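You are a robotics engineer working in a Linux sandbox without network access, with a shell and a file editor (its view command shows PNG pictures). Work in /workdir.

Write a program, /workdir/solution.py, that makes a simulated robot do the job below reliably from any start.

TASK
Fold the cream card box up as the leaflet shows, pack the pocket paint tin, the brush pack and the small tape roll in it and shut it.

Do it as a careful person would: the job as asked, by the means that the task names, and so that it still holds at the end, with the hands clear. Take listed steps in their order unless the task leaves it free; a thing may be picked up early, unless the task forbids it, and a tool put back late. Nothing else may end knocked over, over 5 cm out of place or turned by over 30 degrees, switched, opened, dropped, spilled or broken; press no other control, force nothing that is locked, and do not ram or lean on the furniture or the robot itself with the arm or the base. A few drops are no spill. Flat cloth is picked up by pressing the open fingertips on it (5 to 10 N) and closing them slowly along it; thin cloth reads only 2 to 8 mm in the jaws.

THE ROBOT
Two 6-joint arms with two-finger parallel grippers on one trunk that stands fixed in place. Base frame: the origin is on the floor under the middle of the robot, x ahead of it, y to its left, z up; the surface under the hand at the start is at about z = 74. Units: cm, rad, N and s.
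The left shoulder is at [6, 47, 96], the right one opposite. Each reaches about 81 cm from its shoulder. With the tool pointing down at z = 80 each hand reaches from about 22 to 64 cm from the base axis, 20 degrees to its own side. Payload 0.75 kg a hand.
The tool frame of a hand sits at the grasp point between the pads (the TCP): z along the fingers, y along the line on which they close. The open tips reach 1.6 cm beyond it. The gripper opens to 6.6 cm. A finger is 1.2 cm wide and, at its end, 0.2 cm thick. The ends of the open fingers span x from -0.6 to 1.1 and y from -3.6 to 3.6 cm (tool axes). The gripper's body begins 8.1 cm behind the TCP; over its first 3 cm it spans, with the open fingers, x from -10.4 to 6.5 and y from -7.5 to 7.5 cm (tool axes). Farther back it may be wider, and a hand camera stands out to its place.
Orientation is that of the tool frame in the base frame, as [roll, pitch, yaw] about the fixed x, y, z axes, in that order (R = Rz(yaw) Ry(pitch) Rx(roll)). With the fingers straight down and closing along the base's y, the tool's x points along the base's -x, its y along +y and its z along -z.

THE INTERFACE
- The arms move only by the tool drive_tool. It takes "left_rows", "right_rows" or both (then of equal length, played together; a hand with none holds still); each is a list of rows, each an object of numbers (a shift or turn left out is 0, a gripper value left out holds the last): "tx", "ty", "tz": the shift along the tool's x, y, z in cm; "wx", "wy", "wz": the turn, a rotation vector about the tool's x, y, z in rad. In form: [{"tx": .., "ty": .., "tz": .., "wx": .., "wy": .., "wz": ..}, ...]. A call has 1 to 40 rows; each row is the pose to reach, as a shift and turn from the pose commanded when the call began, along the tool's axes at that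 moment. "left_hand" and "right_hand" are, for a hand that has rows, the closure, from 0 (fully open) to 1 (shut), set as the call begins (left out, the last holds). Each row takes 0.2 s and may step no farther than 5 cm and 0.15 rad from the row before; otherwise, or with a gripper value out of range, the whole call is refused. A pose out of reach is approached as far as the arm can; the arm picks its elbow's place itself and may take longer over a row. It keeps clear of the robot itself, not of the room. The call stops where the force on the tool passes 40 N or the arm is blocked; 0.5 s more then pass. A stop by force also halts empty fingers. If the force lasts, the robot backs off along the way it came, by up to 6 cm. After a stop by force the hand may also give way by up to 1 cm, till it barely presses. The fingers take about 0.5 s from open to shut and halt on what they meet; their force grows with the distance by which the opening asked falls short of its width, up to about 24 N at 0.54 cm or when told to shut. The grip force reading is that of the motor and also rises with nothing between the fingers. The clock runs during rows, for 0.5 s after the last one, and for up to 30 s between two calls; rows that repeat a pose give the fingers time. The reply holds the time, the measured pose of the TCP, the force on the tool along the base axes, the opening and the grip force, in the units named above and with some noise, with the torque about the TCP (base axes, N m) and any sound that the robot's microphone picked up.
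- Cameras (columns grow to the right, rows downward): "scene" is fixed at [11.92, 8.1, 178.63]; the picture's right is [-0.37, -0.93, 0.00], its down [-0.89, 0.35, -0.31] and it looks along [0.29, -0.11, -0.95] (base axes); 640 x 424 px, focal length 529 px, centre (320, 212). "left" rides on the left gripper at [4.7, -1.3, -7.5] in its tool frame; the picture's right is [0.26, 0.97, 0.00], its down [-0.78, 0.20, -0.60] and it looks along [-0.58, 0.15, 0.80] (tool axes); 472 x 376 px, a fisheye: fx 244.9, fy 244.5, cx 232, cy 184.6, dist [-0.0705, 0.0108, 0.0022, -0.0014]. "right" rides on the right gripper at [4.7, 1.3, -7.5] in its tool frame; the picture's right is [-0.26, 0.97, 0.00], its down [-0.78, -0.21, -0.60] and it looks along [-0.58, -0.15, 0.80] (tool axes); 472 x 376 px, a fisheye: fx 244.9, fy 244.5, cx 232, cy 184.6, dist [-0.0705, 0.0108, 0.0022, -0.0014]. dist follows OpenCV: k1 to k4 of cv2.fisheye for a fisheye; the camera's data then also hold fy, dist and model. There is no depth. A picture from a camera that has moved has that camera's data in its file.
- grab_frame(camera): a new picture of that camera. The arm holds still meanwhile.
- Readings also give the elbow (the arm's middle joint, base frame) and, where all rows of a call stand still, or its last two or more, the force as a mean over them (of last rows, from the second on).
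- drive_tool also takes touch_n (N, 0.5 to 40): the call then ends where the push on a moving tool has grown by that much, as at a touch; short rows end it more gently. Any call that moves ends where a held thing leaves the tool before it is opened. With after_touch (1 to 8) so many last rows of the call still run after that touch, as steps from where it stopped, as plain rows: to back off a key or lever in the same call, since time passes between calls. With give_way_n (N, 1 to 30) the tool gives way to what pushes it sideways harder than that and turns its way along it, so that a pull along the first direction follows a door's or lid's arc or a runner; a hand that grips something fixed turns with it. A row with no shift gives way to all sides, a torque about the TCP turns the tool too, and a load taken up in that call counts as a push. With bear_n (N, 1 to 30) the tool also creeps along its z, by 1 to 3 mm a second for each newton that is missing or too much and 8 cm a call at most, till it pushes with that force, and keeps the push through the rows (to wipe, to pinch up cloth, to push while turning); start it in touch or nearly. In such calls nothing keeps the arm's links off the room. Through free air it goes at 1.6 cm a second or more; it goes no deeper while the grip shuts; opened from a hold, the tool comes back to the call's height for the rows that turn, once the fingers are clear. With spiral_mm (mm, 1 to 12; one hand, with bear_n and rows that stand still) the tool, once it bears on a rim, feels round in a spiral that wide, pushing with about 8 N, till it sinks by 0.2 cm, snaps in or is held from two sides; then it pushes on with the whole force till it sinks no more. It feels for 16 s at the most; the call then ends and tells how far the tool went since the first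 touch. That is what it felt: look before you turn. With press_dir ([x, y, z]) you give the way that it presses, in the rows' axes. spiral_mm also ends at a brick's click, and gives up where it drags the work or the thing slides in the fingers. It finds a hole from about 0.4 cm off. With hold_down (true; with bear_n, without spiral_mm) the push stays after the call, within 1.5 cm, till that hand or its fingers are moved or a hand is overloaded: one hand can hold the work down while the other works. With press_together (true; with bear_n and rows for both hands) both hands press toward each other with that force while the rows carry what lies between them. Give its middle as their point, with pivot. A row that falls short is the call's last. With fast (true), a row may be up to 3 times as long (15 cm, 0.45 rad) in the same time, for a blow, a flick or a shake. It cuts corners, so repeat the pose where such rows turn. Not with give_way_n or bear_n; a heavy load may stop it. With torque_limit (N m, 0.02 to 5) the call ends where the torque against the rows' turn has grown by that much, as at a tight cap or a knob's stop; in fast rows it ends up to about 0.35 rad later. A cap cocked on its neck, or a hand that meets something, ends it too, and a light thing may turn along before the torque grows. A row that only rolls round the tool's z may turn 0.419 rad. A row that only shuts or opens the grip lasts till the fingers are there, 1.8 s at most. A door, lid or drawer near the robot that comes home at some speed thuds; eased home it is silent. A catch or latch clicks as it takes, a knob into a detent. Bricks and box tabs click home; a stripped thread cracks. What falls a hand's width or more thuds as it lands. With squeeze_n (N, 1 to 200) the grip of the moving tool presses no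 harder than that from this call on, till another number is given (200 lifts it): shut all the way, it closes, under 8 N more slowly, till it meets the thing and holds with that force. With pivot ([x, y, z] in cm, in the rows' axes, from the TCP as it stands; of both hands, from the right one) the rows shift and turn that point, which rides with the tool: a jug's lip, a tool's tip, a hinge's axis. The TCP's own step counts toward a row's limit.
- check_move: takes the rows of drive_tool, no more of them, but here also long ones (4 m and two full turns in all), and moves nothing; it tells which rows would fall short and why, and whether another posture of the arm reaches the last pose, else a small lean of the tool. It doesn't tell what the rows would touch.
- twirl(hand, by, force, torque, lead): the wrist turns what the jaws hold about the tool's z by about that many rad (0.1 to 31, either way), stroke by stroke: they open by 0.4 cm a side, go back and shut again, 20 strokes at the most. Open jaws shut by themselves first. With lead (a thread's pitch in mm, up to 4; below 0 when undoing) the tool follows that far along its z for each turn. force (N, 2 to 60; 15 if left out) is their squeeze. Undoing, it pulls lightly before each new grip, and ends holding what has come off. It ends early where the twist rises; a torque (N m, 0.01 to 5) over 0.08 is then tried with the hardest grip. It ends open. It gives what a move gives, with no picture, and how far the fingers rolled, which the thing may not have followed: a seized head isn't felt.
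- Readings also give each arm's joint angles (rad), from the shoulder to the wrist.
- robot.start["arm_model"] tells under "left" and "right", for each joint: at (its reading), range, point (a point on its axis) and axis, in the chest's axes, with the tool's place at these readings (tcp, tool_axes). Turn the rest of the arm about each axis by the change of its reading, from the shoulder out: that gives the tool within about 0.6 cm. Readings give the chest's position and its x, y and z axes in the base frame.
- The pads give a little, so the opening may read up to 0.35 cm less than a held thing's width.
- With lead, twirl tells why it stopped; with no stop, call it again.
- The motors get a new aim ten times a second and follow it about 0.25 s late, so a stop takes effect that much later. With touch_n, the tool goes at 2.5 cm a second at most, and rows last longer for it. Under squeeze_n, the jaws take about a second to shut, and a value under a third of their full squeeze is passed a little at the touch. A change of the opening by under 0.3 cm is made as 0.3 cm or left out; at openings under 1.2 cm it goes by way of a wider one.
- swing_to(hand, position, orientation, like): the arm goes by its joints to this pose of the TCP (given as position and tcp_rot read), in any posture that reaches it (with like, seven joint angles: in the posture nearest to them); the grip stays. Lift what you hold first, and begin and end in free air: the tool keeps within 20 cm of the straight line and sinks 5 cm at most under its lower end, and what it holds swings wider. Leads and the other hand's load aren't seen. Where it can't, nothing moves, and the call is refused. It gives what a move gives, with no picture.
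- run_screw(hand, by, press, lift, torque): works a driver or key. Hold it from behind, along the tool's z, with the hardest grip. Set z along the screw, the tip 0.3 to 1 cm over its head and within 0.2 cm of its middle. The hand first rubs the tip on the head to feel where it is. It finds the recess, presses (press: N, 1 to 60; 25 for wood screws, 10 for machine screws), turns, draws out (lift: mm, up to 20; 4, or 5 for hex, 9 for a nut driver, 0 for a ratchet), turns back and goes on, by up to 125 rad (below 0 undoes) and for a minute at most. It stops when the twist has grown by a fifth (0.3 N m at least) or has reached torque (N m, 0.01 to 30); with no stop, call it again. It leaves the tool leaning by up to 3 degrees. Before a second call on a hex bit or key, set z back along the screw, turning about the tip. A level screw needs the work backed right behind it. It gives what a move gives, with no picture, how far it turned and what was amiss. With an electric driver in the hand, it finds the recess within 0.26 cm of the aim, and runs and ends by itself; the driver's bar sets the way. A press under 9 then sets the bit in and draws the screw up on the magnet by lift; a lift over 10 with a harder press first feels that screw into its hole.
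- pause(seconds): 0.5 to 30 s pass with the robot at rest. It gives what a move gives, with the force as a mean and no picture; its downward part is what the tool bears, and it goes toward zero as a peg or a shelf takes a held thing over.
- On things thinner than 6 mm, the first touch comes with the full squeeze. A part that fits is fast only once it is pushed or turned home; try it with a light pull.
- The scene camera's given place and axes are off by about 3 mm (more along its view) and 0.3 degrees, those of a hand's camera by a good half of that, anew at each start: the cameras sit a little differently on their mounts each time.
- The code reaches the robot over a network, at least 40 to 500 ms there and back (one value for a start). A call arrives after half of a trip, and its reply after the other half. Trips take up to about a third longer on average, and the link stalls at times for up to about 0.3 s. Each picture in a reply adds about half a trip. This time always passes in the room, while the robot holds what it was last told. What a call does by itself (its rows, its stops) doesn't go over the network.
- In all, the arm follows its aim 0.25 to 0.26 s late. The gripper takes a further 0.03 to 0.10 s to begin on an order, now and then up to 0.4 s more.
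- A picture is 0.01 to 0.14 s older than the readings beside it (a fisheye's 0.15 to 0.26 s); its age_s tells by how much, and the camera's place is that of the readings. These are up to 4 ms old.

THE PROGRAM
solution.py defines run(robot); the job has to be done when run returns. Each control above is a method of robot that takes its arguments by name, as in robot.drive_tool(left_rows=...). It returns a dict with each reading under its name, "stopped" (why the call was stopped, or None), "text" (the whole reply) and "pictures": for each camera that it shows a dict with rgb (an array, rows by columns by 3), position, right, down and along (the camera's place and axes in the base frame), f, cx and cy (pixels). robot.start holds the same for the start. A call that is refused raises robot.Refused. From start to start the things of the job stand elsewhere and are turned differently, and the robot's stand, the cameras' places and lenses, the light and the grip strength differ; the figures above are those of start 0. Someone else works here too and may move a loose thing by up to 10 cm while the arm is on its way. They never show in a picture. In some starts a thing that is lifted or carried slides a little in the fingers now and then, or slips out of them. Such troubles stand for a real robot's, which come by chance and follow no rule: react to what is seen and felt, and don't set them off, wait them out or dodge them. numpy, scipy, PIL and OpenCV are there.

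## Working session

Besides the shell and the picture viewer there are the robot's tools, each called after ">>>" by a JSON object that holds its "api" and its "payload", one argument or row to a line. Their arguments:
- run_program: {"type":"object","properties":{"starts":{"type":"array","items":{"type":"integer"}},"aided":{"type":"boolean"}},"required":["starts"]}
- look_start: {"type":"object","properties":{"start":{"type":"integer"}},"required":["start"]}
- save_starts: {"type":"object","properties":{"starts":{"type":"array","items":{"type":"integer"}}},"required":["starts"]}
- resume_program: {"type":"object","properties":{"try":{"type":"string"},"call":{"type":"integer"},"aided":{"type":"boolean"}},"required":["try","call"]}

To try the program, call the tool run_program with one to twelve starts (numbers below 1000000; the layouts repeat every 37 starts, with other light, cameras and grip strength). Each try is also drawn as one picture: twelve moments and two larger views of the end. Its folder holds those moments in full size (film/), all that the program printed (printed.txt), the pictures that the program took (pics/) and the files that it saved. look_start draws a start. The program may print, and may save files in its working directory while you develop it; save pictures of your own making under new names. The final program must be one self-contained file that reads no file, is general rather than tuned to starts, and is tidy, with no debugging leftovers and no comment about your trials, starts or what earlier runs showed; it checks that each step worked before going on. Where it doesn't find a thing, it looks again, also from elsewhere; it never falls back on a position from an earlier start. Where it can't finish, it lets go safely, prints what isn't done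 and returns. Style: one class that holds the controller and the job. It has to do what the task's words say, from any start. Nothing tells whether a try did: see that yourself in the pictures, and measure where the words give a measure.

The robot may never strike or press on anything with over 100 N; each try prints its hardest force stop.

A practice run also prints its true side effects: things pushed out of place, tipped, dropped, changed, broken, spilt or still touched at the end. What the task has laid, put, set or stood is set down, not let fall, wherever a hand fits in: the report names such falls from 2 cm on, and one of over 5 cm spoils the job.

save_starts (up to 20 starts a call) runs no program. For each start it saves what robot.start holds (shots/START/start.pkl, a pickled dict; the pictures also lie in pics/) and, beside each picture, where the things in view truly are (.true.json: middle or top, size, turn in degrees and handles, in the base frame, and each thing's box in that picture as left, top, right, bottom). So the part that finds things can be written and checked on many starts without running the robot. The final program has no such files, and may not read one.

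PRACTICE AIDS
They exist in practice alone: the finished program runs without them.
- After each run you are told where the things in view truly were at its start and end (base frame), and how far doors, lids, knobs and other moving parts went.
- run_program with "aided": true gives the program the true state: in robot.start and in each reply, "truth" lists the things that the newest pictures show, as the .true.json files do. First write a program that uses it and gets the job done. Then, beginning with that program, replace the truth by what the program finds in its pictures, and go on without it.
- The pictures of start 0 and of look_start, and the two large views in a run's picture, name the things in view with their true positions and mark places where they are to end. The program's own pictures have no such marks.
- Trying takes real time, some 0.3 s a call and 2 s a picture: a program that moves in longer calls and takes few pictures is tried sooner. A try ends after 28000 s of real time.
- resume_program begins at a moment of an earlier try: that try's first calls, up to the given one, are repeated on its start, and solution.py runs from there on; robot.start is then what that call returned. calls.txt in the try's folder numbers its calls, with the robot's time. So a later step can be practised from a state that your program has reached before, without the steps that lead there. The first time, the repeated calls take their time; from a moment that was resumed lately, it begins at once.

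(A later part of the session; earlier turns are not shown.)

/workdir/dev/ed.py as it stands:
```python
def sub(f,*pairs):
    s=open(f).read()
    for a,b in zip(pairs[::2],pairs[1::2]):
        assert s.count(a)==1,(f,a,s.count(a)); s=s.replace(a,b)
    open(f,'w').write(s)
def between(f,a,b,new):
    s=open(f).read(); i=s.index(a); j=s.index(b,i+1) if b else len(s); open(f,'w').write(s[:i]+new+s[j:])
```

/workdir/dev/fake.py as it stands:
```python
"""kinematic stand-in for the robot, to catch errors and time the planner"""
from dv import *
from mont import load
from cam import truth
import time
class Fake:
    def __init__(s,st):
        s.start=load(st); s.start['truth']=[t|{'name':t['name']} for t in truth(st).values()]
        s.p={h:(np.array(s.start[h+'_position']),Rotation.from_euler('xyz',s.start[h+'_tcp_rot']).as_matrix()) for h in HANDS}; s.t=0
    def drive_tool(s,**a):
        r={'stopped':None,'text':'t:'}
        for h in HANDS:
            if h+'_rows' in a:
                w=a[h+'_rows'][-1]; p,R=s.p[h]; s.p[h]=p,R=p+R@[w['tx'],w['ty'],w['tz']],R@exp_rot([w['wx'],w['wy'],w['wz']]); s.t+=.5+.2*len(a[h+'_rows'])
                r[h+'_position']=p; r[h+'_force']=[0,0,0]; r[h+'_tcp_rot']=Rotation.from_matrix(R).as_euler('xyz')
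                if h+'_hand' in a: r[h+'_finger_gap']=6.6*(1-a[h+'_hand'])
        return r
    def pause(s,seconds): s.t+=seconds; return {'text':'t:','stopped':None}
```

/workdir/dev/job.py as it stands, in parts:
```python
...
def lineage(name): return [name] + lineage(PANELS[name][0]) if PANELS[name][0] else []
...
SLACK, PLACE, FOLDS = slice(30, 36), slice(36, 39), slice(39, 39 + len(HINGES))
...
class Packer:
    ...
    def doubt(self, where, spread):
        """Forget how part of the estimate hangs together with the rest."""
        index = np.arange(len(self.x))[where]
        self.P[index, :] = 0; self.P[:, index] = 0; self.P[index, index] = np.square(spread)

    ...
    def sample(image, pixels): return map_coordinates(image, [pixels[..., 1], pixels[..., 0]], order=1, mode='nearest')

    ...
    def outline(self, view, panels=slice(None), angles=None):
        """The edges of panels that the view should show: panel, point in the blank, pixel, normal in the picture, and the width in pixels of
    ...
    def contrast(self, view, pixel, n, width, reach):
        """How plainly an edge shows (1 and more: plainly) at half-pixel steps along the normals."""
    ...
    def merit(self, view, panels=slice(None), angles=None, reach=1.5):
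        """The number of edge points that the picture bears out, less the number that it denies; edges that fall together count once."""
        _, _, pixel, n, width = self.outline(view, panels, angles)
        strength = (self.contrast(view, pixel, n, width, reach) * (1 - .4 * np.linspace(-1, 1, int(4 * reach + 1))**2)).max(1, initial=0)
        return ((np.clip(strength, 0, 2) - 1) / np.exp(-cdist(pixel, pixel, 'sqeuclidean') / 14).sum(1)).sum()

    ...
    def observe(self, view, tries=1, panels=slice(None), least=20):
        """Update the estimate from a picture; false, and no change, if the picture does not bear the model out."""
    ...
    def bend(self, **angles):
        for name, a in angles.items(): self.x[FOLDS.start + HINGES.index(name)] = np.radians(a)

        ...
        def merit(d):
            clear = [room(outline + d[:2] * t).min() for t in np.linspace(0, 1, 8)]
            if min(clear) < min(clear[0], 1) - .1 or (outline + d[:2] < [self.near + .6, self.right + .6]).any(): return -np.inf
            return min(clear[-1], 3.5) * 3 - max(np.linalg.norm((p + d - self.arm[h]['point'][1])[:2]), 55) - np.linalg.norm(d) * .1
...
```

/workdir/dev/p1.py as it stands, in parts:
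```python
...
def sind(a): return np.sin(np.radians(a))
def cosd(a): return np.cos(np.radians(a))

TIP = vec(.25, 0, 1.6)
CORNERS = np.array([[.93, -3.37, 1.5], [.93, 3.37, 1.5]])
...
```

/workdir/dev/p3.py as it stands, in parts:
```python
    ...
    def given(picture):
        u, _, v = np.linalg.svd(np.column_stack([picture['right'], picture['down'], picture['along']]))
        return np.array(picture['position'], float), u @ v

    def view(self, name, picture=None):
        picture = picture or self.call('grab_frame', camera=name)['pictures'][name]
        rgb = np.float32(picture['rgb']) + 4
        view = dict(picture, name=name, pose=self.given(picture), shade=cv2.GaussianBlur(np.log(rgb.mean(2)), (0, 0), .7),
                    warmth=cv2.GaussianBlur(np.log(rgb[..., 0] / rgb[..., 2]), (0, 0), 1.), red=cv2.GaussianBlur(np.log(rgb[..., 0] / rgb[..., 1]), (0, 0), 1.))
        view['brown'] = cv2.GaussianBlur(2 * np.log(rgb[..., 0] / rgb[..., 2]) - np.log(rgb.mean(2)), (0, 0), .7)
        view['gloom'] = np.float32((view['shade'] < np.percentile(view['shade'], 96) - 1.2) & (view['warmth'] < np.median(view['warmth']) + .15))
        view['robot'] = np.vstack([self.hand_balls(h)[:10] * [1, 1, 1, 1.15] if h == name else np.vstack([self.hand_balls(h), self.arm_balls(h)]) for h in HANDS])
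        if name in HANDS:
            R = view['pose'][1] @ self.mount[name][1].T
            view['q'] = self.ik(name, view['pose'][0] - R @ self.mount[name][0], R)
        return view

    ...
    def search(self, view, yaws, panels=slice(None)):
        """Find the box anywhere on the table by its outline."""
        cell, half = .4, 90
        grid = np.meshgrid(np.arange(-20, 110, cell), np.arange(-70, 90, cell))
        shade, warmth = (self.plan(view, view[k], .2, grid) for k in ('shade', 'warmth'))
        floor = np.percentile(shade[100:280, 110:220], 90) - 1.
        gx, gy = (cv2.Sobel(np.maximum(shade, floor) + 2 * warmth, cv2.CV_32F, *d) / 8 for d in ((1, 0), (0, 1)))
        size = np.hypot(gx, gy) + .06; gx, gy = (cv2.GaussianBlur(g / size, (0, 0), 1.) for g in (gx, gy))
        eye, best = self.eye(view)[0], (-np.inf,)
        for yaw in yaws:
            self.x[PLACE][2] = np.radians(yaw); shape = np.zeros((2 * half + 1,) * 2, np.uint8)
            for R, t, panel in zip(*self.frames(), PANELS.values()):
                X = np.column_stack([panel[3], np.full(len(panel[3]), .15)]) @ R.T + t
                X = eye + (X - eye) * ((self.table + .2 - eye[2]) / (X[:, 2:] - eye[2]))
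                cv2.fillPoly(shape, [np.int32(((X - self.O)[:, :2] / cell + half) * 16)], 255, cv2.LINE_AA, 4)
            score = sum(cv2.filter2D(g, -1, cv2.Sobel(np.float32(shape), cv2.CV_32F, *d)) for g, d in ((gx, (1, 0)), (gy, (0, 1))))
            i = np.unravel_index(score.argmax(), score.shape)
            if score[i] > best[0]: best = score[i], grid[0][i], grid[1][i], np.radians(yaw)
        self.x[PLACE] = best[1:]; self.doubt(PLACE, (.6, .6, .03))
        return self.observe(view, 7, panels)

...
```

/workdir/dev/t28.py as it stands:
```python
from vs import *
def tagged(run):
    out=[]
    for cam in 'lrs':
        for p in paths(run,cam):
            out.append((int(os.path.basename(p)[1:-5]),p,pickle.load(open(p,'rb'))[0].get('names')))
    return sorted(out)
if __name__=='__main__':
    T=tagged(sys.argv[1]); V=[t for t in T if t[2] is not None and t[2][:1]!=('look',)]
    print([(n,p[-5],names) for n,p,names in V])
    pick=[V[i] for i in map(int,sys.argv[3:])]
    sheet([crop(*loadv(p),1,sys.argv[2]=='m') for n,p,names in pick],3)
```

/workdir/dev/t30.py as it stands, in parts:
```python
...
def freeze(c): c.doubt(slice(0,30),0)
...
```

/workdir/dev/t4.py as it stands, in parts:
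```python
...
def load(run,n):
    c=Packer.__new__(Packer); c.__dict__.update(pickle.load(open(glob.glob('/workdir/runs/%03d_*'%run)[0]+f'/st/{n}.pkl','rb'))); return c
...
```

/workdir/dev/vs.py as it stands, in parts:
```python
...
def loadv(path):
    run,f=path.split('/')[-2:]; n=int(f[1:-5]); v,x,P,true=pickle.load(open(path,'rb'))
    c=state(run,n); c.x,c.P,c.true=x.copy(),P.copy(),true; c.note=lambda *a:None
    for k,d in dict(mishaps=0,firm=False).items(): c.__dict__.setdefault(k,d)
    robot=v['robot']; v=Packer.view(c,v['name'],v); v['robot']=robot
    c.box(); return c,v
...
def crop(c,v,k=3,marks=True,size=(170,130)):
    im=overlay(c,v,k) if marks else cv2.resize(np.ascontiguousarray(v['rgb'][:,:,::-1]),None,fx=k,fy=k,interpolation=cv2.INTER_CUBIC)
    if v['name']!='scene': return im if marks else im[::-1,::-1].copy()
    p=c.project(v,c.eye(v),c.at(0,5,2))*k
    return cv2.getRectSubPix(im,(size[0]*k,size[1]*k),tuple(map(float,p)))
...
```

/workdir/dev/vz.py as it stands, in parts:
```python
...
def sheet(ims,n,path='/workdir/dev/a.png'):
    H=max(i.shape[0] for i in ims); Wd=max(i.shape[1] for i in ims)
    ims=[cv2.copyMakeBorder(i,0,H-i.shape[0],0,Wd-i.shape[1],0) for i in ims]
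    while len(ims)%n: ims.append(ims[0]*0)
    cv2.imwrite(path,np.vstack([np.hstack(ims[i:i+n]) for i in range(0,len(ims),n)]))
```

View /workdir/dev/a.png

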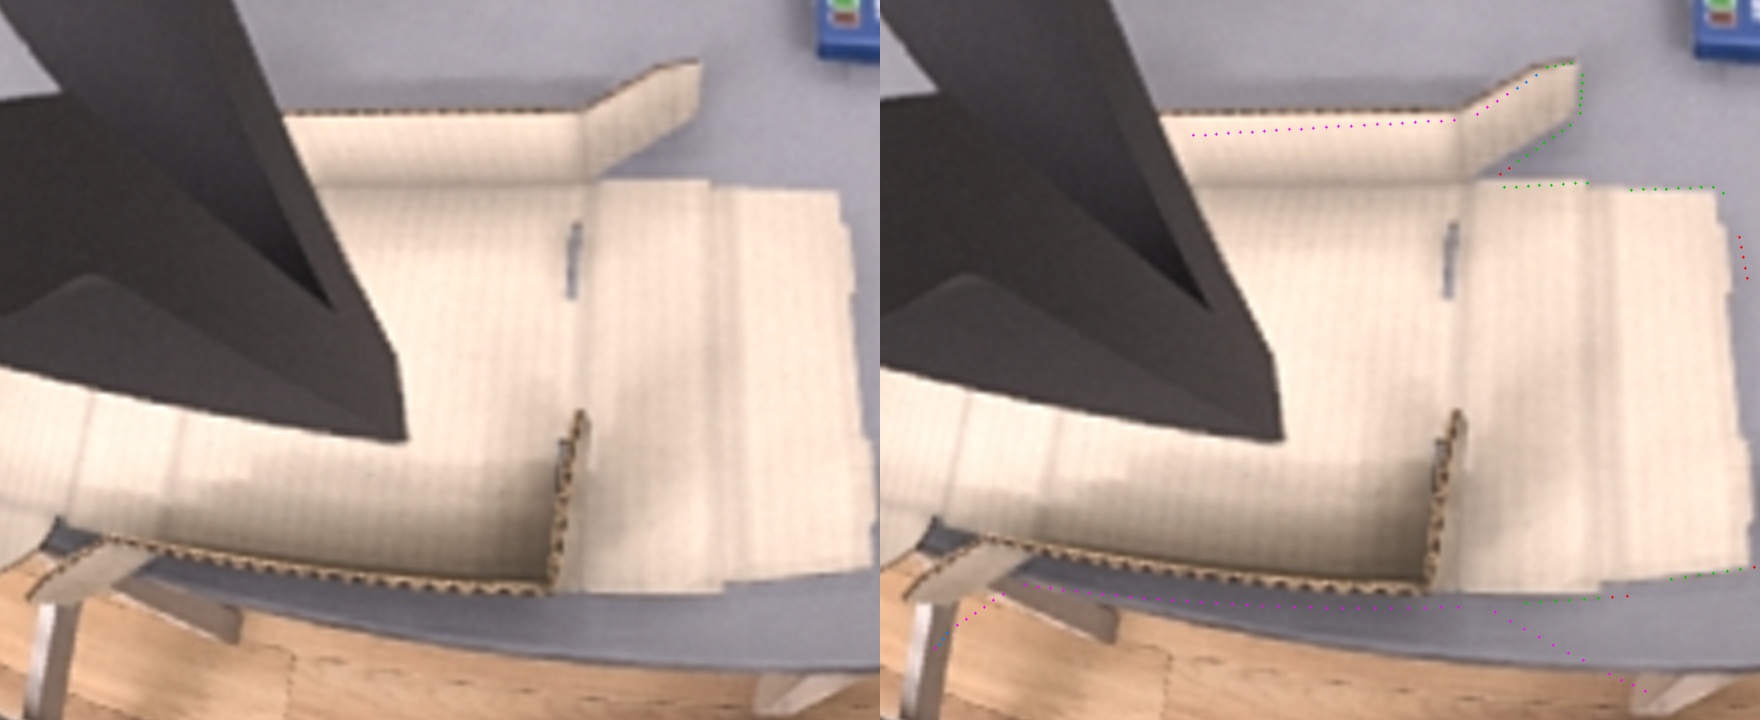

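```bash
cd /workdir/dev; cat > t33.py <<'E'
from t30 import *
p='/workdir/runs/050_start5/v368r.pkl'; c,v=loadv(p); freeze(c); true=c.x.copy()
c.note=print
c.x[PLACE]+=[-.7,-1.42,.06]; c.bend(**{'near front ear':-34})
c.doubt(PLACE,(.9,.9,.05)); c.doubt(FOLDS,.015*(np.abs(c.x[FOLDS])>.1))
known=np.array(['near front ear' not in lineage(n) for n in PANELS])
print(c.observe(v,7,known,12),(c.x-true)[PLACE], dict(zip(PANELS,v['agreed'])))
c.x[SLACK]=v['slack']
own=~known
print([(a,round(c.merit(v,own,c.angle|{'near front ear':a}),1)) for a in range(60,110,3)])
c.bend(**{'near front ear':84})
pa,pt,px,n,w=c.outline(v,own); print(w); s=c.contrast(v,px,n,w,5); print(s.max(1),s.argmax(1)/2-5)
E
python3 t33.py
```

```text
see right 131 173 7 spread 7.3 
True [ 0.25 -0.41 -0.  ] {'base': np.float64(9.0), 'front': np.float64(16.0), 'rim': np.float64(0.0), 'inner': np.float64(25.0), 'back': np.float64(2.0), 'lid': np.float64(1.0), 'flap': np.float64(0.0), 'near': np.float64(21.0), 'near front ear': np.float64(0.0), 'near back ear': np.float64(11.0), 'near wing': np.float64(1.0), 'far': np.float64(23.0), 'far front ear': np.float64(22.0), 'far back ear': np.float64(0.0), 'far wing': np.float64(0.0)}
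[(60, np.float64(-6.7)), (63, np.float64(-6.7)), (66, np.float64(-6.7)), (69, np.float64(-6.5)), (72, np.float64(-6.6)), (75, np.float64(-6.7)), (78, np.float64(-6.7)), (81, np.float64(-0.9)), (84, np.float64(1.0)), (87, np.float64(1.0)), (90, np.float64(-2.6)), (93, np.float64(-4.5)), (96, np.float64(-5.2)), (99, np.float64(-5.5)), (102, np.float64(-5.6)), (105, np.float64(-5.7)), (108, np.float64(-5.8))]
[2.45 2.45 2.44 2.44 2.44 2.44 2.43 2.4  2.38 2.35 2.33]
[0.7  0.88 0.63 0.66 1.15 2.09 2.73 3.75 4.13 4.79 3.32] [ 3.   3.   2.5  2.5  2.   2.   1.5  0.5  0.  -0.5  0. ]
```

```bash
cd /workdir/dev; cat > t34.py <<'E'
from t30 import *
D=[]
for run in '050_start1 050_start2 050_start3 050_start5 050_start7 050_start10 050_start12 050_start16'.split():
    T=[t for t in tagged(run) if t[2] is not None and t[0]>280]
    for n,p,names in T[::4]:
        c,v=loadv(p); freeze(c); c.doubt(PLACE,(.3,.3,.015)); c.doubt(FOLDS,.015*(np.abs(c.x[FOLDS])>.1))
        if not c.observe(v,1): continue
        c.x[SLACK]=v['slack']; pa,pt,px,nn,w=c.outline(v); m=w>0
        if m.sum(): D.append((v['rgb'],px[m],nn[m],w[m],pa[m],run))
pickle.dump(D,open('lined.pkl','wb')); print(len(D),sum(len(d[1]) for d in D))
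E
python3 t34.py; cat > t35.py <<'E'
from job import *
import pickle
D=pickle.load(open('lined.pkl','rb'))
def G(a,s): return cv2.GaussianBlur(a,(0,0),s)
def feats(rgb,kw,kl,kr,s):
    rgb=np.float32(rgb)+4; L=np.log(rgb.mean(2)); Wm=np.log(rgb[...,0]/rgb[...,2])
    return G(kw*Wm-kl*L,.7)+kr*G(np.abs(G(L,.6)-G(L,s)),1.)
def line(im,px,n,w,offs):
    at=px[:,None]+offs[None,:,None]*n[:,None]; n=n[:,None]; width=w[:,None,None]
    def brown(d): return sum(Packer.sample(im,at+d*n+t*n[...,::-1]*[1,-1]) for t in (-1.5,0,1.5))/3
    middle=(brown(width*.22)+brown(width*-.22))/2
    a,b=(middle-brown(s*(width/2+2.2)) for s in (1,-1))
    return (np.minimum(a,b)+.15*np.abs(a-b)*(np.minimum(a,b)>0))/(.05+.045*np.minimum(width[...,0],3))
for kw,kl,kr,s in [(2,1,0,1.5),(2,.5,0,1.5),(3,.3,0,1.5),(2,1,3,1.5),(2,.5,3,1.5),(2,.5,6,1.5),(2,.3,4,1.3),(2,0,4,1.5),(1,.3,6,1.3),(0,0,8,1.3),(2,.5,6,1.1),(3,.5,8,1.1)]:
    P,N,O=[],[],[]
    for rgb,px,n,w,pa,run in D:
        im=feats(rgb,kw,kl,kr,s); o=np.arange(-1.5,1.6,.5); r=line(im,px,n,w,o); P.append(r.max(1)); O.append(o[r.argmax(1)])
        for d in (-9,-6,6,9): N.append(line(im,px,n,w,o+d).max(1))
    P,N,O=map(np.concatenate,(P,N,O))
    print(kw,kl,kr,s,' '.join(f'{t}:{(P>t).mean():.2f}/{(N>t).mean():.3f}' for t in (.5,.75,1,1.5)),'tpr@fpr.06 %.2f thr %.2f'%((P>np.percentile(N,94)).mean(),np.percentile(N,94)),'off %.2f %.2f'%(O[P>1].mean(),O[P>1].std()))
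E
python3 t35.py
```

```text
91 5336Traceback (most recent call last):
  File "/workdir/dev/t35.py", line 3, in <module>
    D=pickle.load(open('lined.pkl','rb'))
                  ~~~~^^^^^^^^^^^^^^^^^^
FileNotFoundError: [Errno 2] No such file or directory: 'lined.pkl'
```

```bash
cd /workdir/dev; cat t20.py | head -20; find /tmp /workdir -name lined.pkl -exec mv {} /workdir/dev/ \; ; python3 t35.py
```

```text
from fake import *
import os,sys
os.chdir('/tmp')
class R0: pass
def state(run,call):
    st=pickle.load(open(f'/workdir/runs/{run}/st/{call}.pkl','rb')); c=Dev.__new__(Dev); c.__dict__.update(st); c.note=lambda *a:print('    ',*a); return c
if __name__=='__main__':
  for run,call in (('046_start13',222),('046_start10',340),('046_start3',418),('046_start5',512)):
    c=state(run,call); c.box(); print(run,c.O,c.last['t'])
    if run.endswith('13'):
      for name in ('near front ear','far back ear'):
        for tilt in (0,25):
          for a in (-38,0,45,90,130,167):
            p,R=c.straddle_ear(name,a,tilt,1); print(name,tilt,a,c.B.T@(p-R[:,1]*3.3-c.O),c.B.T@(p+R[:,1]*3.3-c.O),c.B.T@R[:,2])
    for name in HINGES:
        if name.endswith(' ear'):
            t=time.time(); to=148 if 'front' in name else 167
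            options = [(tilt * .6, [c.straddle_ear(name,a,tilt,flip) for a in np.linspace(-38,to,5)], (tilt, flip)) for tilt in (0, 10, 18, 25, 32) for flip in (1, -1)]
            r=c.team(dict.fromkeys(HANDS, options), 6.6, c.any_spots); print(name,r[1],round(time.time()-t,1))
2 1 0 1.5 0.5:0.93/0.057 0.75:0.91/0.038 1:0.88/0.027 1.5:0.77/0.017 tpr@fpr.06 0.93 thr 0.48 off 0.08 0.55
2 0.5 0 1.5 0.5:0.93/0.031 0.75:0.90/0.020 1:0.83/0.014 1.5:0.62/0.006 tpr@fpr.06 0.95 thr 0.24 off -0.11 0.56
3 0.3 0 1.5 0.5:0.95/0.027 0.75:0.92/0.017 1:0.87/0.011 1.5:0.70/0.006 tpr@fpr.06 0.96 thr 0.24 off -0.30 0.62
2 1 3 1.5 0.5:0.95/0.057 0.75:0.95/0.045 1:0.93/0.036 1.5:0.88/0.025 tpr@fpr.06 0.95 thr 0.45 off 0.01 0.56
2 0.5 3 1.5 0.5:0.96/0.041 0.75:0.95/0.031 1:0.93/0.024 1.5:0.85/0.016 tpr@fpr.06 0.97 thr 0.22 off -0.20 0.61
2 0.5 6 1.5 0.5:0.97/0.047 0.75:0.96/0.037 1:0.95/0.031 1.5:0.92/0.022 tpr@fpr.06 0.97 thr 0.29 off -0.30 0.66
2 0.3 4 1.3 0.5:0.97/0.033 0.75:0.96/0.025 1:0.93/0.019 1.5:0.83/0.012 tpr@fpr.06 0.98 thr 0.19 off -0.34 0.66
2 0 4 1.5 0.5:0.97/0.029 0.75:0.96/0.020 1:0.91/0.015 1.5:0.75/0.009 tpr@fpr.06 0.98 thr 0.18 off -0.55 0.77
1 0.3 6 1.3 0.5:0.96/0.039 0.75:0.94/0.030 1:0.90/0.024 1.5:0.79/0.015 tpr@fpr.06 0.97 thr 0.21 off -0.31 0.66
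0 0 8 1.3 0.5:0.90/0.052 0.75:0.86/0.040 1:0.79/0.032 1.5:0.62/0.022 tpr@fpr.06 0.92 thr 0.38 off -0.31 0.89
2 0.5 6 1.1 0.5:0.97/0.041 0.75:0.96/0.032 1:0.95/0.024 1.5:0.88/0.017 tpr@fpr.06 0.97 thr 0.25 off -0.24 0.62
3 0.5 8 1.1 0.5:0.98/0.045 0.75:0.97/0.034 1:0.96/0.028 1.5:0.94/0.019 tpr@fpr.06 0.98 thr 0.30 off -0.33 0.66find: ‘/tmp/line_io_timeout_responses/own’: Permission denied
find: ‘/tmp/bash_tool_cd255284-f6c7-4ed2-ab50-a7c221e7ffa2’: Permission denied
mv: '/workdir/dev/lined.pkl' and '/workdir/dev/lined.pkl' are the same file
```

```bash
cd /workdir/dev; python3 - <<'E'
from ed import sub, between
between('p3.py',"        rgb = np.float32(picture['rgb']) + 4","        view['gloom']",'''        rgb = np.float32(picture['rgb']) + 4; shade, warmth = np.log(rgb.mean(2)), np.log(rgb[..., 0] / rgb[..., 2])
        view = dict(picture, name=name, pose=self.given(picture), shade=blur(shade, .7), warmth=blur(warmth, 1), red=blur(np.log(rgb[..., 0] / rgb[..., 1]), 1))
        view['brown'] = blur(2 * warmth - shade / 2, .7) + 6 * blur(np.abs(blur(shade, .6) - blur(shade, 1.1)), 1)
''')
sub('p3.py','gx, gy = (cv2.GaussianBlur(g / size, (0, 0), 1.) for g in (gx, gy))','gx, gy = blur(gx / size, 1), blur(gy / size, 1)')
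sub('p1.py','def cosd(a): return np.cos(np.radians(a))\n','def cosd(a): return np.cos(np.radians(a))\ndef blur(image, pixels): return cv2.GaussianBlur(image, (0, 0), pixels)\n')
E
./mk; (timeout 500 python3 t30.py look 050_start3 | head -n 48 > o1.txt 2>&1 &  timeout 500 python3 t30.py look 050_start12 | head -n 40 > o2.txt 2>&1; wait); cat o1.txt o2.txt
```

```text
start3 126r [-0.23 -0.12  0.4 ] 40/47 41/46  0.5s
start3 134l [ 0.02  0.1  -0.1 ] 94/103 87/103  0.1s
start3 152l NO [-0.34 -0.02 -0.9 ] 29/54  0.4s
start3 170l [-0.    0.13  0.86] 88/100 87/100  0.1s
start3 187r [-0.16  0.    0.4 ] 43/50 40/48  0.3s
start3 195l [0.1  0.2  0.03] 147/166 150/165  0.2s
start3 213l [ 0.   -0.05  0.62] 68/73 69/74  0.1s
start3 229r [ 0.12 -0.05  0.37] 114/128 114/128  0.1s
start3 238l [ 0.07 -0.51  0.12] 18/19 60/69 F=0-0 fb=0+50 1.1s
start3 262r [ 0.12 -0.13  0.63] 114/134 122/134  0.2s
start3 271l [-0.13 -0.13  0.26] 101/123 145/170 F=0+4 ff=0-43 1.2s
start3 285l [-0.16 -0.08  0.26] 104/120 108/126 F=18+2 ff=0-18 1.0s
start3 310l [ 0.04 -0.11  0.48] 86/92 84/91  0.1s
start3 325l [-0.17 -0.07  0.19] 42/45 43/45  0.1s
start3 334r [ 0.14 -0.11  0.33] 74/86 115/128 N=0+5 nf=0+99 0.9s
start3 348r [ 0.16 -0.18  0.57] 78/89 111/128 N=22+2 nf=0+98 0.9s
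start3 369l [0.07 0.03 0.32] 81/87 78/85  0.2s
start3 384l [-0.05  0.01  0.31] 49/54 41/48  0.1s
start3 404r [-0.26 -0.05  0.37] 78/90 80/86  0.1s
start3 424l [0.07 0.07 0.17] 98/130 97/131  0.6s
start3 444r [ 0.03 -0.12  0.73] 139/174 140/175  0.7s
start3 464l [0.09 0.14 0.75] 127/158 135/158  0.7s
start3 479l [-0.1  -0.05  0.3 ] 75/83 73/84  0.2s
start3 488r [-0.17 -0.11  0.4 ] 14/16 29/34 in=0-1 0.9s
start3 502r NO [ 0.04 -0.02 -0.54] 9/9 in=15-15 0.5s
start3 520l [ 0.04 -0.01  1.19] 85/121 85/120  0.6s
start3 540r [ 0.14 -0.03  0.84] 108/127 105/127  0.7s
start3 559l [-0.16  0.1  -0.06] 82/93 82/93  0.2s
start3 567r NO [-0.07 -0.05 -0.47] 7/9 fr=53+0 0.3s
start3 593l [-0.02  0.   -0.09] 97/115 99/112  0.6s
start3 601r [ 0.29 -0.23 -0.15] 40/57 64/86 fr=55+3 rim=53-34 in=40+37 1.5s
start3 627l [ 0.01 -0.03  0.23] 100/117 92/115  0.5s
start3 635r NO [0.05 0.04 0.39]  fr=55+0 0.0s
start3 660l [-0.22 -0.01  0.14] 86/94 81/93  0.2s
start3 668r [ 0.33 -0.26  0.33] 31/45 47/83 fr=55+5 rim=53-30 in=40+37 1.4s
start3 694l NO [-0.26 -0.03  1.7 ] 61/108 56/112  0.6s
start3 702r [ 0.13 -0.31  0.58] 52/61 66/97 fr=55+4 rim=53-27 in=40+37 1.3s
start3 730l [ 0.1  -0.12  0.18] 70/104 73/106  0.6s
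start3 738r [ 0.27 -0.07  0.17] 39/53 68/91 fr=55+2 rim=53-32 in=40+35 1.4s
start3 764l [-0.05  0.    0.03] 78/97 84/102  0.6s
start3 772r [ 0.28 -0.06  0.56] 50/64 81/102 fr=55+2 rim=53-31 in=40+36 1.4s
start12 100r [-0.1  -0.31  0.27] 28/32 27/32  0.6s
start12 108l [-0.01 -0.04 -0.64] 112/121 108/120  0.1s
start12 127l [-0.21 -0.29 -1.  ] 90/100 90/100  0.1s
start12 144r [-0.01 -0.01 -0.75] 101/111 101/114  0.1s
start12 153l [ 0.09 -0.05 -0.62] 35/37 76/84 F=0-1 fb=0-50 1.0s
start12 167l [-0.01 -0.25 -0.66] 36/41 60/68 F=14-1 fb=0-50 1.0s
start12 203l [-0.14 -0.21 -0.13] 96/100 94/100  0.1s
start12 221l [-0.05 -0.1  -0.51] 55/64 55/62  0.2s
start12 230r [-0.19  0.01 -0.44] 17/20 62/72 N=0+2 nb=0+75 1.1s
start12 245r [-0.28  0.13  0.17] 16/19 52/66 N=18+2 nb=0+52 1.1s
start12 267l [-0.07 -0.14 -0.67] 80/98 79/96  0.6s
start12 285l [-0.26  0.2  -0.93] 53/66 51/65  0.6s
start12 305r [-0.24 -0.38 -0.52] 69/85 67/85  0.6s
start12 325l [-0.34  0.06 -0.86] 66/77 64/77  0.1s
start12 345r [-0.27  0.05 -0.33] 49/57 52/57  0.2s
start12 365l [-0.03  0.01 -0.31] 127/148 123/148  0.2s
start12 383l [-0.15 -0.22 -0.74] 81/97 79/96  0.6s
start12 392r [-0.1  -0.25 -0.18] 14/17 33/38 in=0-1 0.9s
start12 406r NO [ 0.57 -0.35 -0.77] 9/12 in=16-16 0.5s
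start12 424l [-0.01 -0.1  -0.5 ] 100/120 101/120  0.6s
start12 444r [-0.07 -0.14 -0.39] 68/79 67/80  0.3s
start12 463l [-0.22 -0.3  -0.29] 104/126 101/123  0.6s
start12 471r [ 0.15 -0.09  0.14] 35/46 108/145 fr=47+2 1.5s
start12 507l [-0.16 -0.18 -0.09] 85/97 88/97  0.3s
start12 515r [ 0.06 -0.32 -0.06] 27/42 88/111 fr=52+4 rim=10+4 in=80-6 1.5s
start12 540l [ 0.01 -0.28 -0.65] 122/163 116/164  0.6s
start12 548r NO [-0.08 -0.43  0.66] 10/15 fr=52+0 0.3s
start12 574l [-0.22  0.06 -0.6 ] 86/100 81/99  0.2s
start12 582r [ 0.04 -0.37 -0.38] 30/38 60/82 fr=52+4 1.4s
start12 615l [-0.19  0.03 -0.15] 90/105 82/106  0.6s
start12 623r [ 0.01 -0.17  0.52] 29/37 67/89 fr=52+3 1.3s
start12 648l [-0.2   0.04  0.03] 86/104 84/103  0.6s
start12 656r [ 0.15 -0.38  0.38] 21/28 34/55 fr=52+2 in=80-4 1.3s
start12 680l [-0.16 -0.02 -0.63] 89/104 85/103  0.2s
start12 688r [ 0.06 -0.47 -0.53] 36/53 84/119 fr=52+5 1.4s
```

```bash
cd /workdir/dev; python3 - <<'E'
from t28 import *
ims=[]
for a in '050_start3/152l 050_start3/694l 050_start3/502r 050_start3/567r 050_start3/635r 050_start12/548r'.split():
    run,n=a.split('/'); c,v=loadv(f'/workdir/runs/{run}/v{int(n[:-1]):03d}{n[-1]}.pkl')
    ims.append(cv2.resize(crop(c,v,2,True),None,fx=.66,fy=.66,interpolation=cv2.INTER_AREA))
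sheet(ims,3)
E
```

```text
Traceback (most recent call last):
  File "<stdin>", line 1, in <module>
  File "/workdir/dev/t28.py", line 1, in <module>
    from vs import *
  File "/workdir/dev/vs.py", line 3, in <module>
    from vz import *
ModuleNotFoundError: No module named 'vz'
```

View /workdir/dev/a.png

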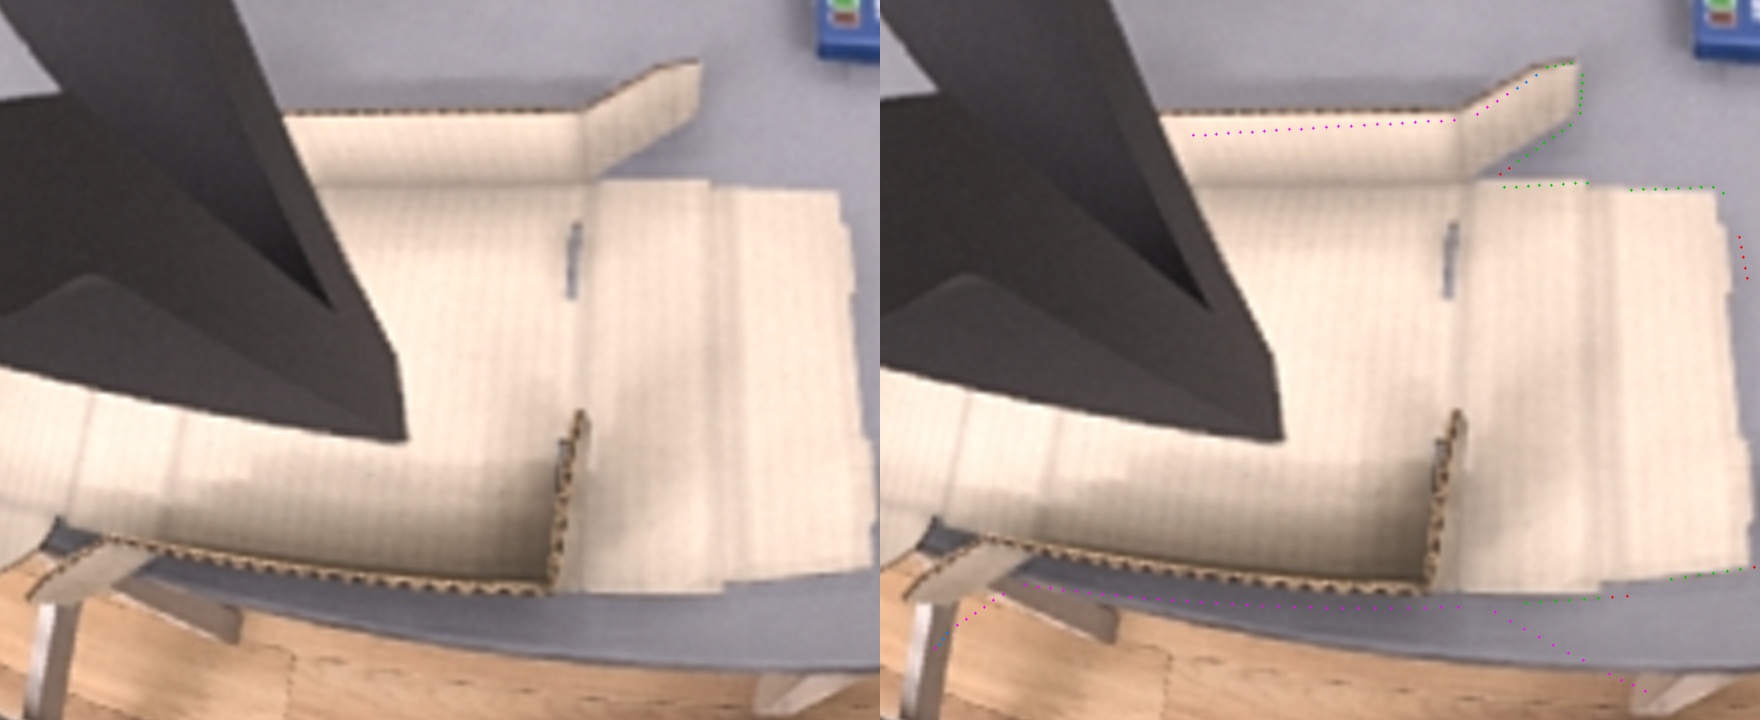

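```bash
cd /workdir/dev; cat > t36.py <<'E'
from t28 import *
ims=[]
for a in sys.argv[1:]:
    run,n=a.split('/'); c,v=loadv(f'/workdir/runs/{run}/v{int(n[:-1]):03d}{n[-1]}.pkl')
    ims.append(cv2.resize(crop(c,v,2,True),None,fx=.6,fy=.6,interpolation=cv2.INTER_AREA))
sheet(ims,3)
E
python3 t36.py 050_start3/152l 050_start3/694l 050_start3/502r 050_start3/567r 050_start3/635r 050_start12/548r
```

```text
(no output)
```

View /workdir/dev/a.png

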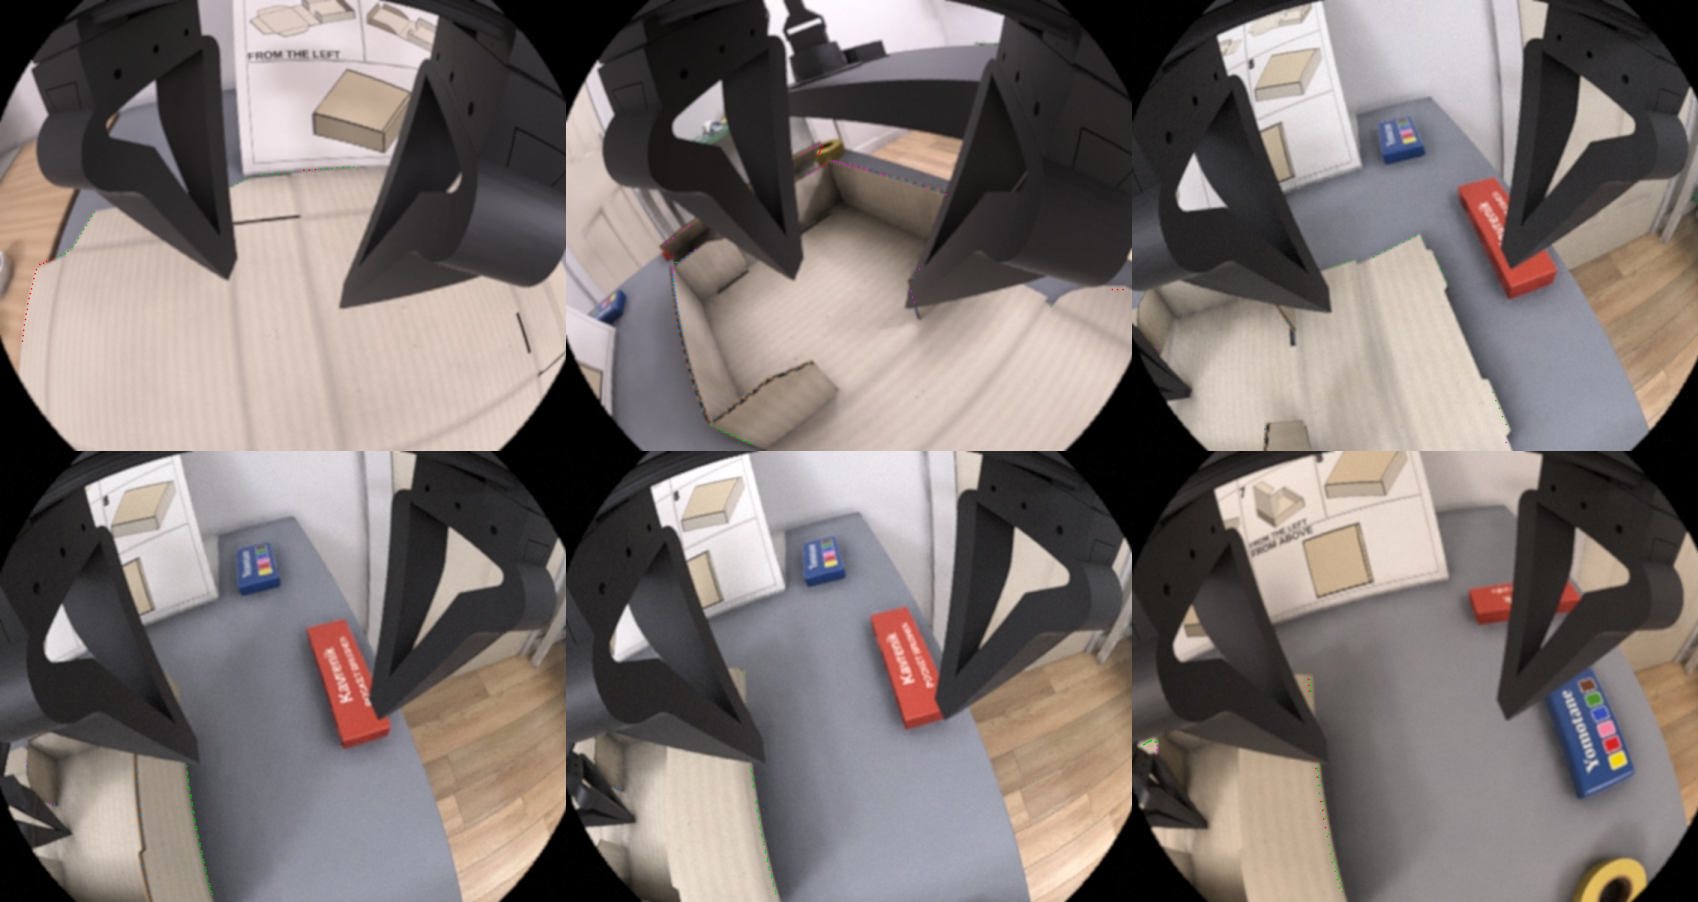

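```bash
cd /workdir/dev; cat ls_ lq; ./ls_ 049 2>/dev/null | grep -A60 start18 | tail -n 32 | cut -c1-230; tail -n 42 ../runs/049_start18/log.txt | cut -c1-170; ls ../runs/049_start18/v*.pkl | sed 's/.*\/v//;s/.pkl//' | sort -n | tail -n 45 | tr '\n' ' '
```

```text
#!/bin/bash
# steps only
for d in /workdir/runs/${1}*; do echo $d; sed 's/np.float64//g; s/\.0\b//g' $d/log.txt | awk '/^#[0-9]/{n=substr($1,2)+0} /==|STATE|BACK OFF|FAILED|gauge|#####/{ if($1=="STATE"){s="";for(i=2;i<=NF;i++){split($i,a,"=");if(v[a[1]]!=a[2])s=s" "$i;v[a[1]]=a[2]}; printf " ->%s", s} else if($1=="=="){$1=""; printf "\n%d%s", n, $0} else if($1=="#####") printf " [%s]", $2; else {$1=$1; printf " {%s}", substr($0,1,70)} }'; echo; done | sed 's/folding the //; s/ panel//; s/moving the box into reach/move/'
#!/bin/bash
# condensed log: notes and lines where something changed. usage: lq [run] [from] [to]
d=$(ls -d /workdir/runs/${1:-[0-9]}* | tail -1); [ -d /workdir/runs/$1 -a -n "$1" ] && d=/workdir/runs/$1; echo $d
sed 's/np.float64//g; s/\.0\b//g' $d/log.txt | awk -v a=${2:-0} -v b=${3:-99999} '/^#[0-9]/{n=substr($1,2)+0} n>=a&&n<=b' | grep -v '| *$' | grep -v '| B=[^ ]*$' | grep -v '^ *trim\|^ *see .*[0-9] $' | cut -c1-${W:-170}
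887 move -> B=38.5,-14.9,0/-16/0
905 move -> B=39.1,-15,0/-11/0
934 move -> B=39.6,-15,0/-6/0
963 move -> B=39.9,-16.9,0/-8/0
981 near wing -> nw=95 B=39.5,-16.6,0/-8/0
1027 move -> B=37.3,-17,0/-5/0
1045 move -> B=36.4,-17.1,0/-3/0
1063 far wing -> fw=80 B=37.1,-17.6,0/-1/0
1119 far wing -> fw=101 B=37.2,-17.9,0/-1/0
1152 flap -> flap=67 B=37.1,-17.9,0/-1/0
1197 move -> B=38.2,-8.3,0/-2/0
1215 move -> B=38.2,-7.2,0/-1/0 [shut_lid]
1234 shutting the lid -> nb=90 bk=88 fr=89 nw=94 F=90 lid=95 rim=90 fb=89 in=89 flap=85 B=38.2,-8.5,0/-3/0
/workdir/runs/049_start3
 [begin] {gauge left [0. 0. 0. 0. 0. 0.]} {gauge right [0. 0. 0. 0. 0. 0.]} [get_bearings] -> B=38.8,17.7,0/36/0 [fold_walls] ->
122 move -> B=47.2,20.4,0.1/2/0
151 move -> B=41,7.5,0.1/7/0
169 move -> B=43.4,7.3,0.1/-1/0
198 move -> B=39.2,3.9,0.1/1/0
216 move -> B=38.1,3,0.1/1/0
235 far -> F=83 fb=-1 ff=-1 B=38.1,2.6,0.1/3/0
291 far -> B=38.2,2.4,0.1/3/0
333 far -> B=38.2,2,0.1/4/0
375 far -> B=38.4,1.8,0.1/4/0 {FAILED folding the far panel}
/workdir/runs/049_start5
 [begin] {gauge left [0. 0. 0. 0. 0. 0.]} {gauge right [0. 0. 0. 0. 0. 0.]} [get_bearings] -> B=45.4,14.1,0/25/0 [fold_walls] ->
112 move -> B=52.1,15.1,0.1/0/0
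141 move -> B=41.7,7.8,0.1/6/0
159 move -> B=38.8,6.4,0.1/7/0
178 move -> B=41.4,6.5,0.1/-2/0
207 move -> B=38.6,6.3,0.1/-2/0
225 far -> F=83 fb=-1 ff=-1 B=38.8,6,0.1/0/0
#1258  l 0.4,7.6,12.9 e0.4,0.3,-0.0 F-6,8,2 g0.0 | bk=89.0 lid=9.0 B=38.3,-7.2,0.0/-2/0
#1259  l 0.3,8.1,12.6 e0.3,0.2,0.1 F8,-7,-3 g1.5 | bk=90.0 lid=7.0
#1260  l 0.2,9.0,11.7 e0.2,0.2,0.1 F8,-7,-2 g4.0 | bk=91.0 rim=92.0
#1261  l -0.0,9.9,10.8 e-0.0,0.2,-0.0 F2,-0,3 g6.6 | F=90.0 lid=8.0
#1262  l 0.2,9.2,9.1 e0.2,0.5,0.1 F-5,8,4 g6.6 | lid=16.0
#1263  l 0.3,7.8,8.1 e0.3,0.3,0.2 F-6,7,4 g6.6 | nb=94.0 lid=30.0
#1264  l 0.3,6.1,6.6 e0.3,0.3,0.0 F-4,8,5 g6.6 | lid=52.0
#1265  l 0.3,6.0,6.5 e0.3,0.2,-0.1 F-3,5,5 g6.6 | lid=54.0
#1266  r 0.3,-7.0,6.1 e0.3,-0.1,0.3 F1,1,-4 g0.0 | fr=89.0 lid=53.0 rim=90.0 B=38.2,-7.3,0.0/-2/0
#1267  r 0.4,-12.0,6.9 e0.4,-0.1,0.2 F7,5,-6 g0.0 | lid=54.0
    best right 0
#1268  r 0.2,-3.1,18.2 e0.2,-0.1,0.0 F-9,-13,-3 g6.6 | 
#1269 wait | 
#1270  pic right | 
#1271  r 0.1,-4.4,13.7 e0.1,-0.1,0.1 F9,12,0 g5.9 | 
#1272  r 0.2,-5.3,12.0 e0.2,0.1,0.3 F9,10,0 g5.9 | lid=57.0
#1273  r 0.3,-5.5,11.4 e0.3,-0.1,0.5 F9,9,-1 g5.5 | lid=58.0 B=38.2,-7.4,0.0/-2/0
#1274  r 0.4,-5.7,9.9 e0.4,-0.2,0.5 F8,7,-1 g5.0 | lid=65.0 flap=78.0
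#1275  r 0.5,-5.6,9.1 e0.5,-0.3,0.3 F2,1,5 g4.3 | bk=90.0 lid=68.0 flap=89.0 B=38.2,-7.3,0.0/-2/0
#1276  r 0.5,-5.3,8.5 e0.5,-0.4,0.2 F1,0,4 g3.5 | lid=71.0 flap=103.0
#1277  r 0.5,-5.6,7.7 e0.5,-0.4,0.2 F2,2,3 g3.6 | lid=74.0 flap=102.0
#1278  r 0.4,-5.9,6.6 e0.4,-0.5,0.1 F-0,-2,3 g3.6 | bk=89.0 lid=80.0 flap=95.0
#1279  r 0.3,-5.8,7.1 e0.3,-0.2,0.3 F-1,-2,-6 g3.4 | B=38.1,-7.3,0.0/-2/0
#1280  r 0.2,-6.3,7.3 e0.2,-0.1,0.2 F-6,-6,3 g4.5 | 
#1281  r 0.2,-7.4,7.2 e0.2,0.0,0.2 F-7,-5,2 g6.6 | bk=87.0 flap=93.0 B=38.2,-8.2,0.0/-3/0
#1282 wait | 
#1283  pic right | 
#1284  r 0.1,-7.7,6.5 e0.0,-0.2,-0.3 F-6,-8,1 g6.6 | bk=88.0 lid=86.0 flap=92.0 B=38.2,-8.5,0.0/-3/0
#1285  r -0.0,-8.2,5.1 e-0.2,-0.5,-0.7 F3,4,4 g6.6 | lid=92.0 fb=94.0 flap=87.0
#1286  r -0.0,-8.1,4.7 e-0.2,-0.5,-0.1 F-1,-1,23 g6.5 | nb=93.0 lid=95.0 flap=85.0
#1287 wait | nb=90.0 fb=89.0
#1288  l -0.4,11.9,9.5 e-0.0,0.1,0.0 F8,-7,-5 g6.6 | nw=94.0
#1289  r 0.3,-7.8,6.4 e0.2,-0.1,0.1 F-2,-2,-5 g6.6 | 
#1290  r 0.3,-7.8,14.4 e0.2,-0.2,0.1 F-2,-2,-6 g6.6 | 
#1291 wait | 
#1292 SURVEY r -6.7,-25.4,17.4 e0.1,-0.0,0.4 F6,5,-2 g6.6 | 
#1293  l -9.9,32.7,17.3 e-0.0,0.1,0.3 F6,-4,-1 g6.6 | 
#1294 wait | 
#1295  pic scene | 
#1296  pic left | 
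#1297  pic right | 
    STATE N=91.0 nb=90.0 bk=88.0 nf=90.0 fr=89.0 nw=94.0 F=90.0 lid=95.0 rim=90.0 fb=89.0 in=89.0 flap=85.0 fw=101.0 ff=90.0 B=38.2,-8.5,0.0/-3/0
984l 993r 1006r 1025s 1026l 1027r 1030r 1043s 1044l 1045r 1048r 1061s 1062l 1063r 1066r 1075l 1089l 1117s 1118l 1119r 1122r 1131l 1150s 1151l 1152r 1155r 1164l 1178l 1195s 1196l 1197r 1200r 1213s 1214l 1215r 1218l 1232s 1233l 1234r 1237r 1270r 1283r 1295s 1296l 1297r 
```

```bash
cd /workdir/dev; python3 t36.py 049_start18/1006r 049_start18/1089l 049_start18/1178l 049_start18/1237r 049_start18/1270r 049_start18/1283r; cp a.png m0.png; python3 t36.py 049_start18/1296l 049_start18/1297r 049_start18/1233l; python3 -c "
import cv2,numpy as np
cv2.imwrite('a.png',np.vstack([cv2.imread('m0.png'),cv2.imread('a.png')]))"
```

```text
(no output)
```

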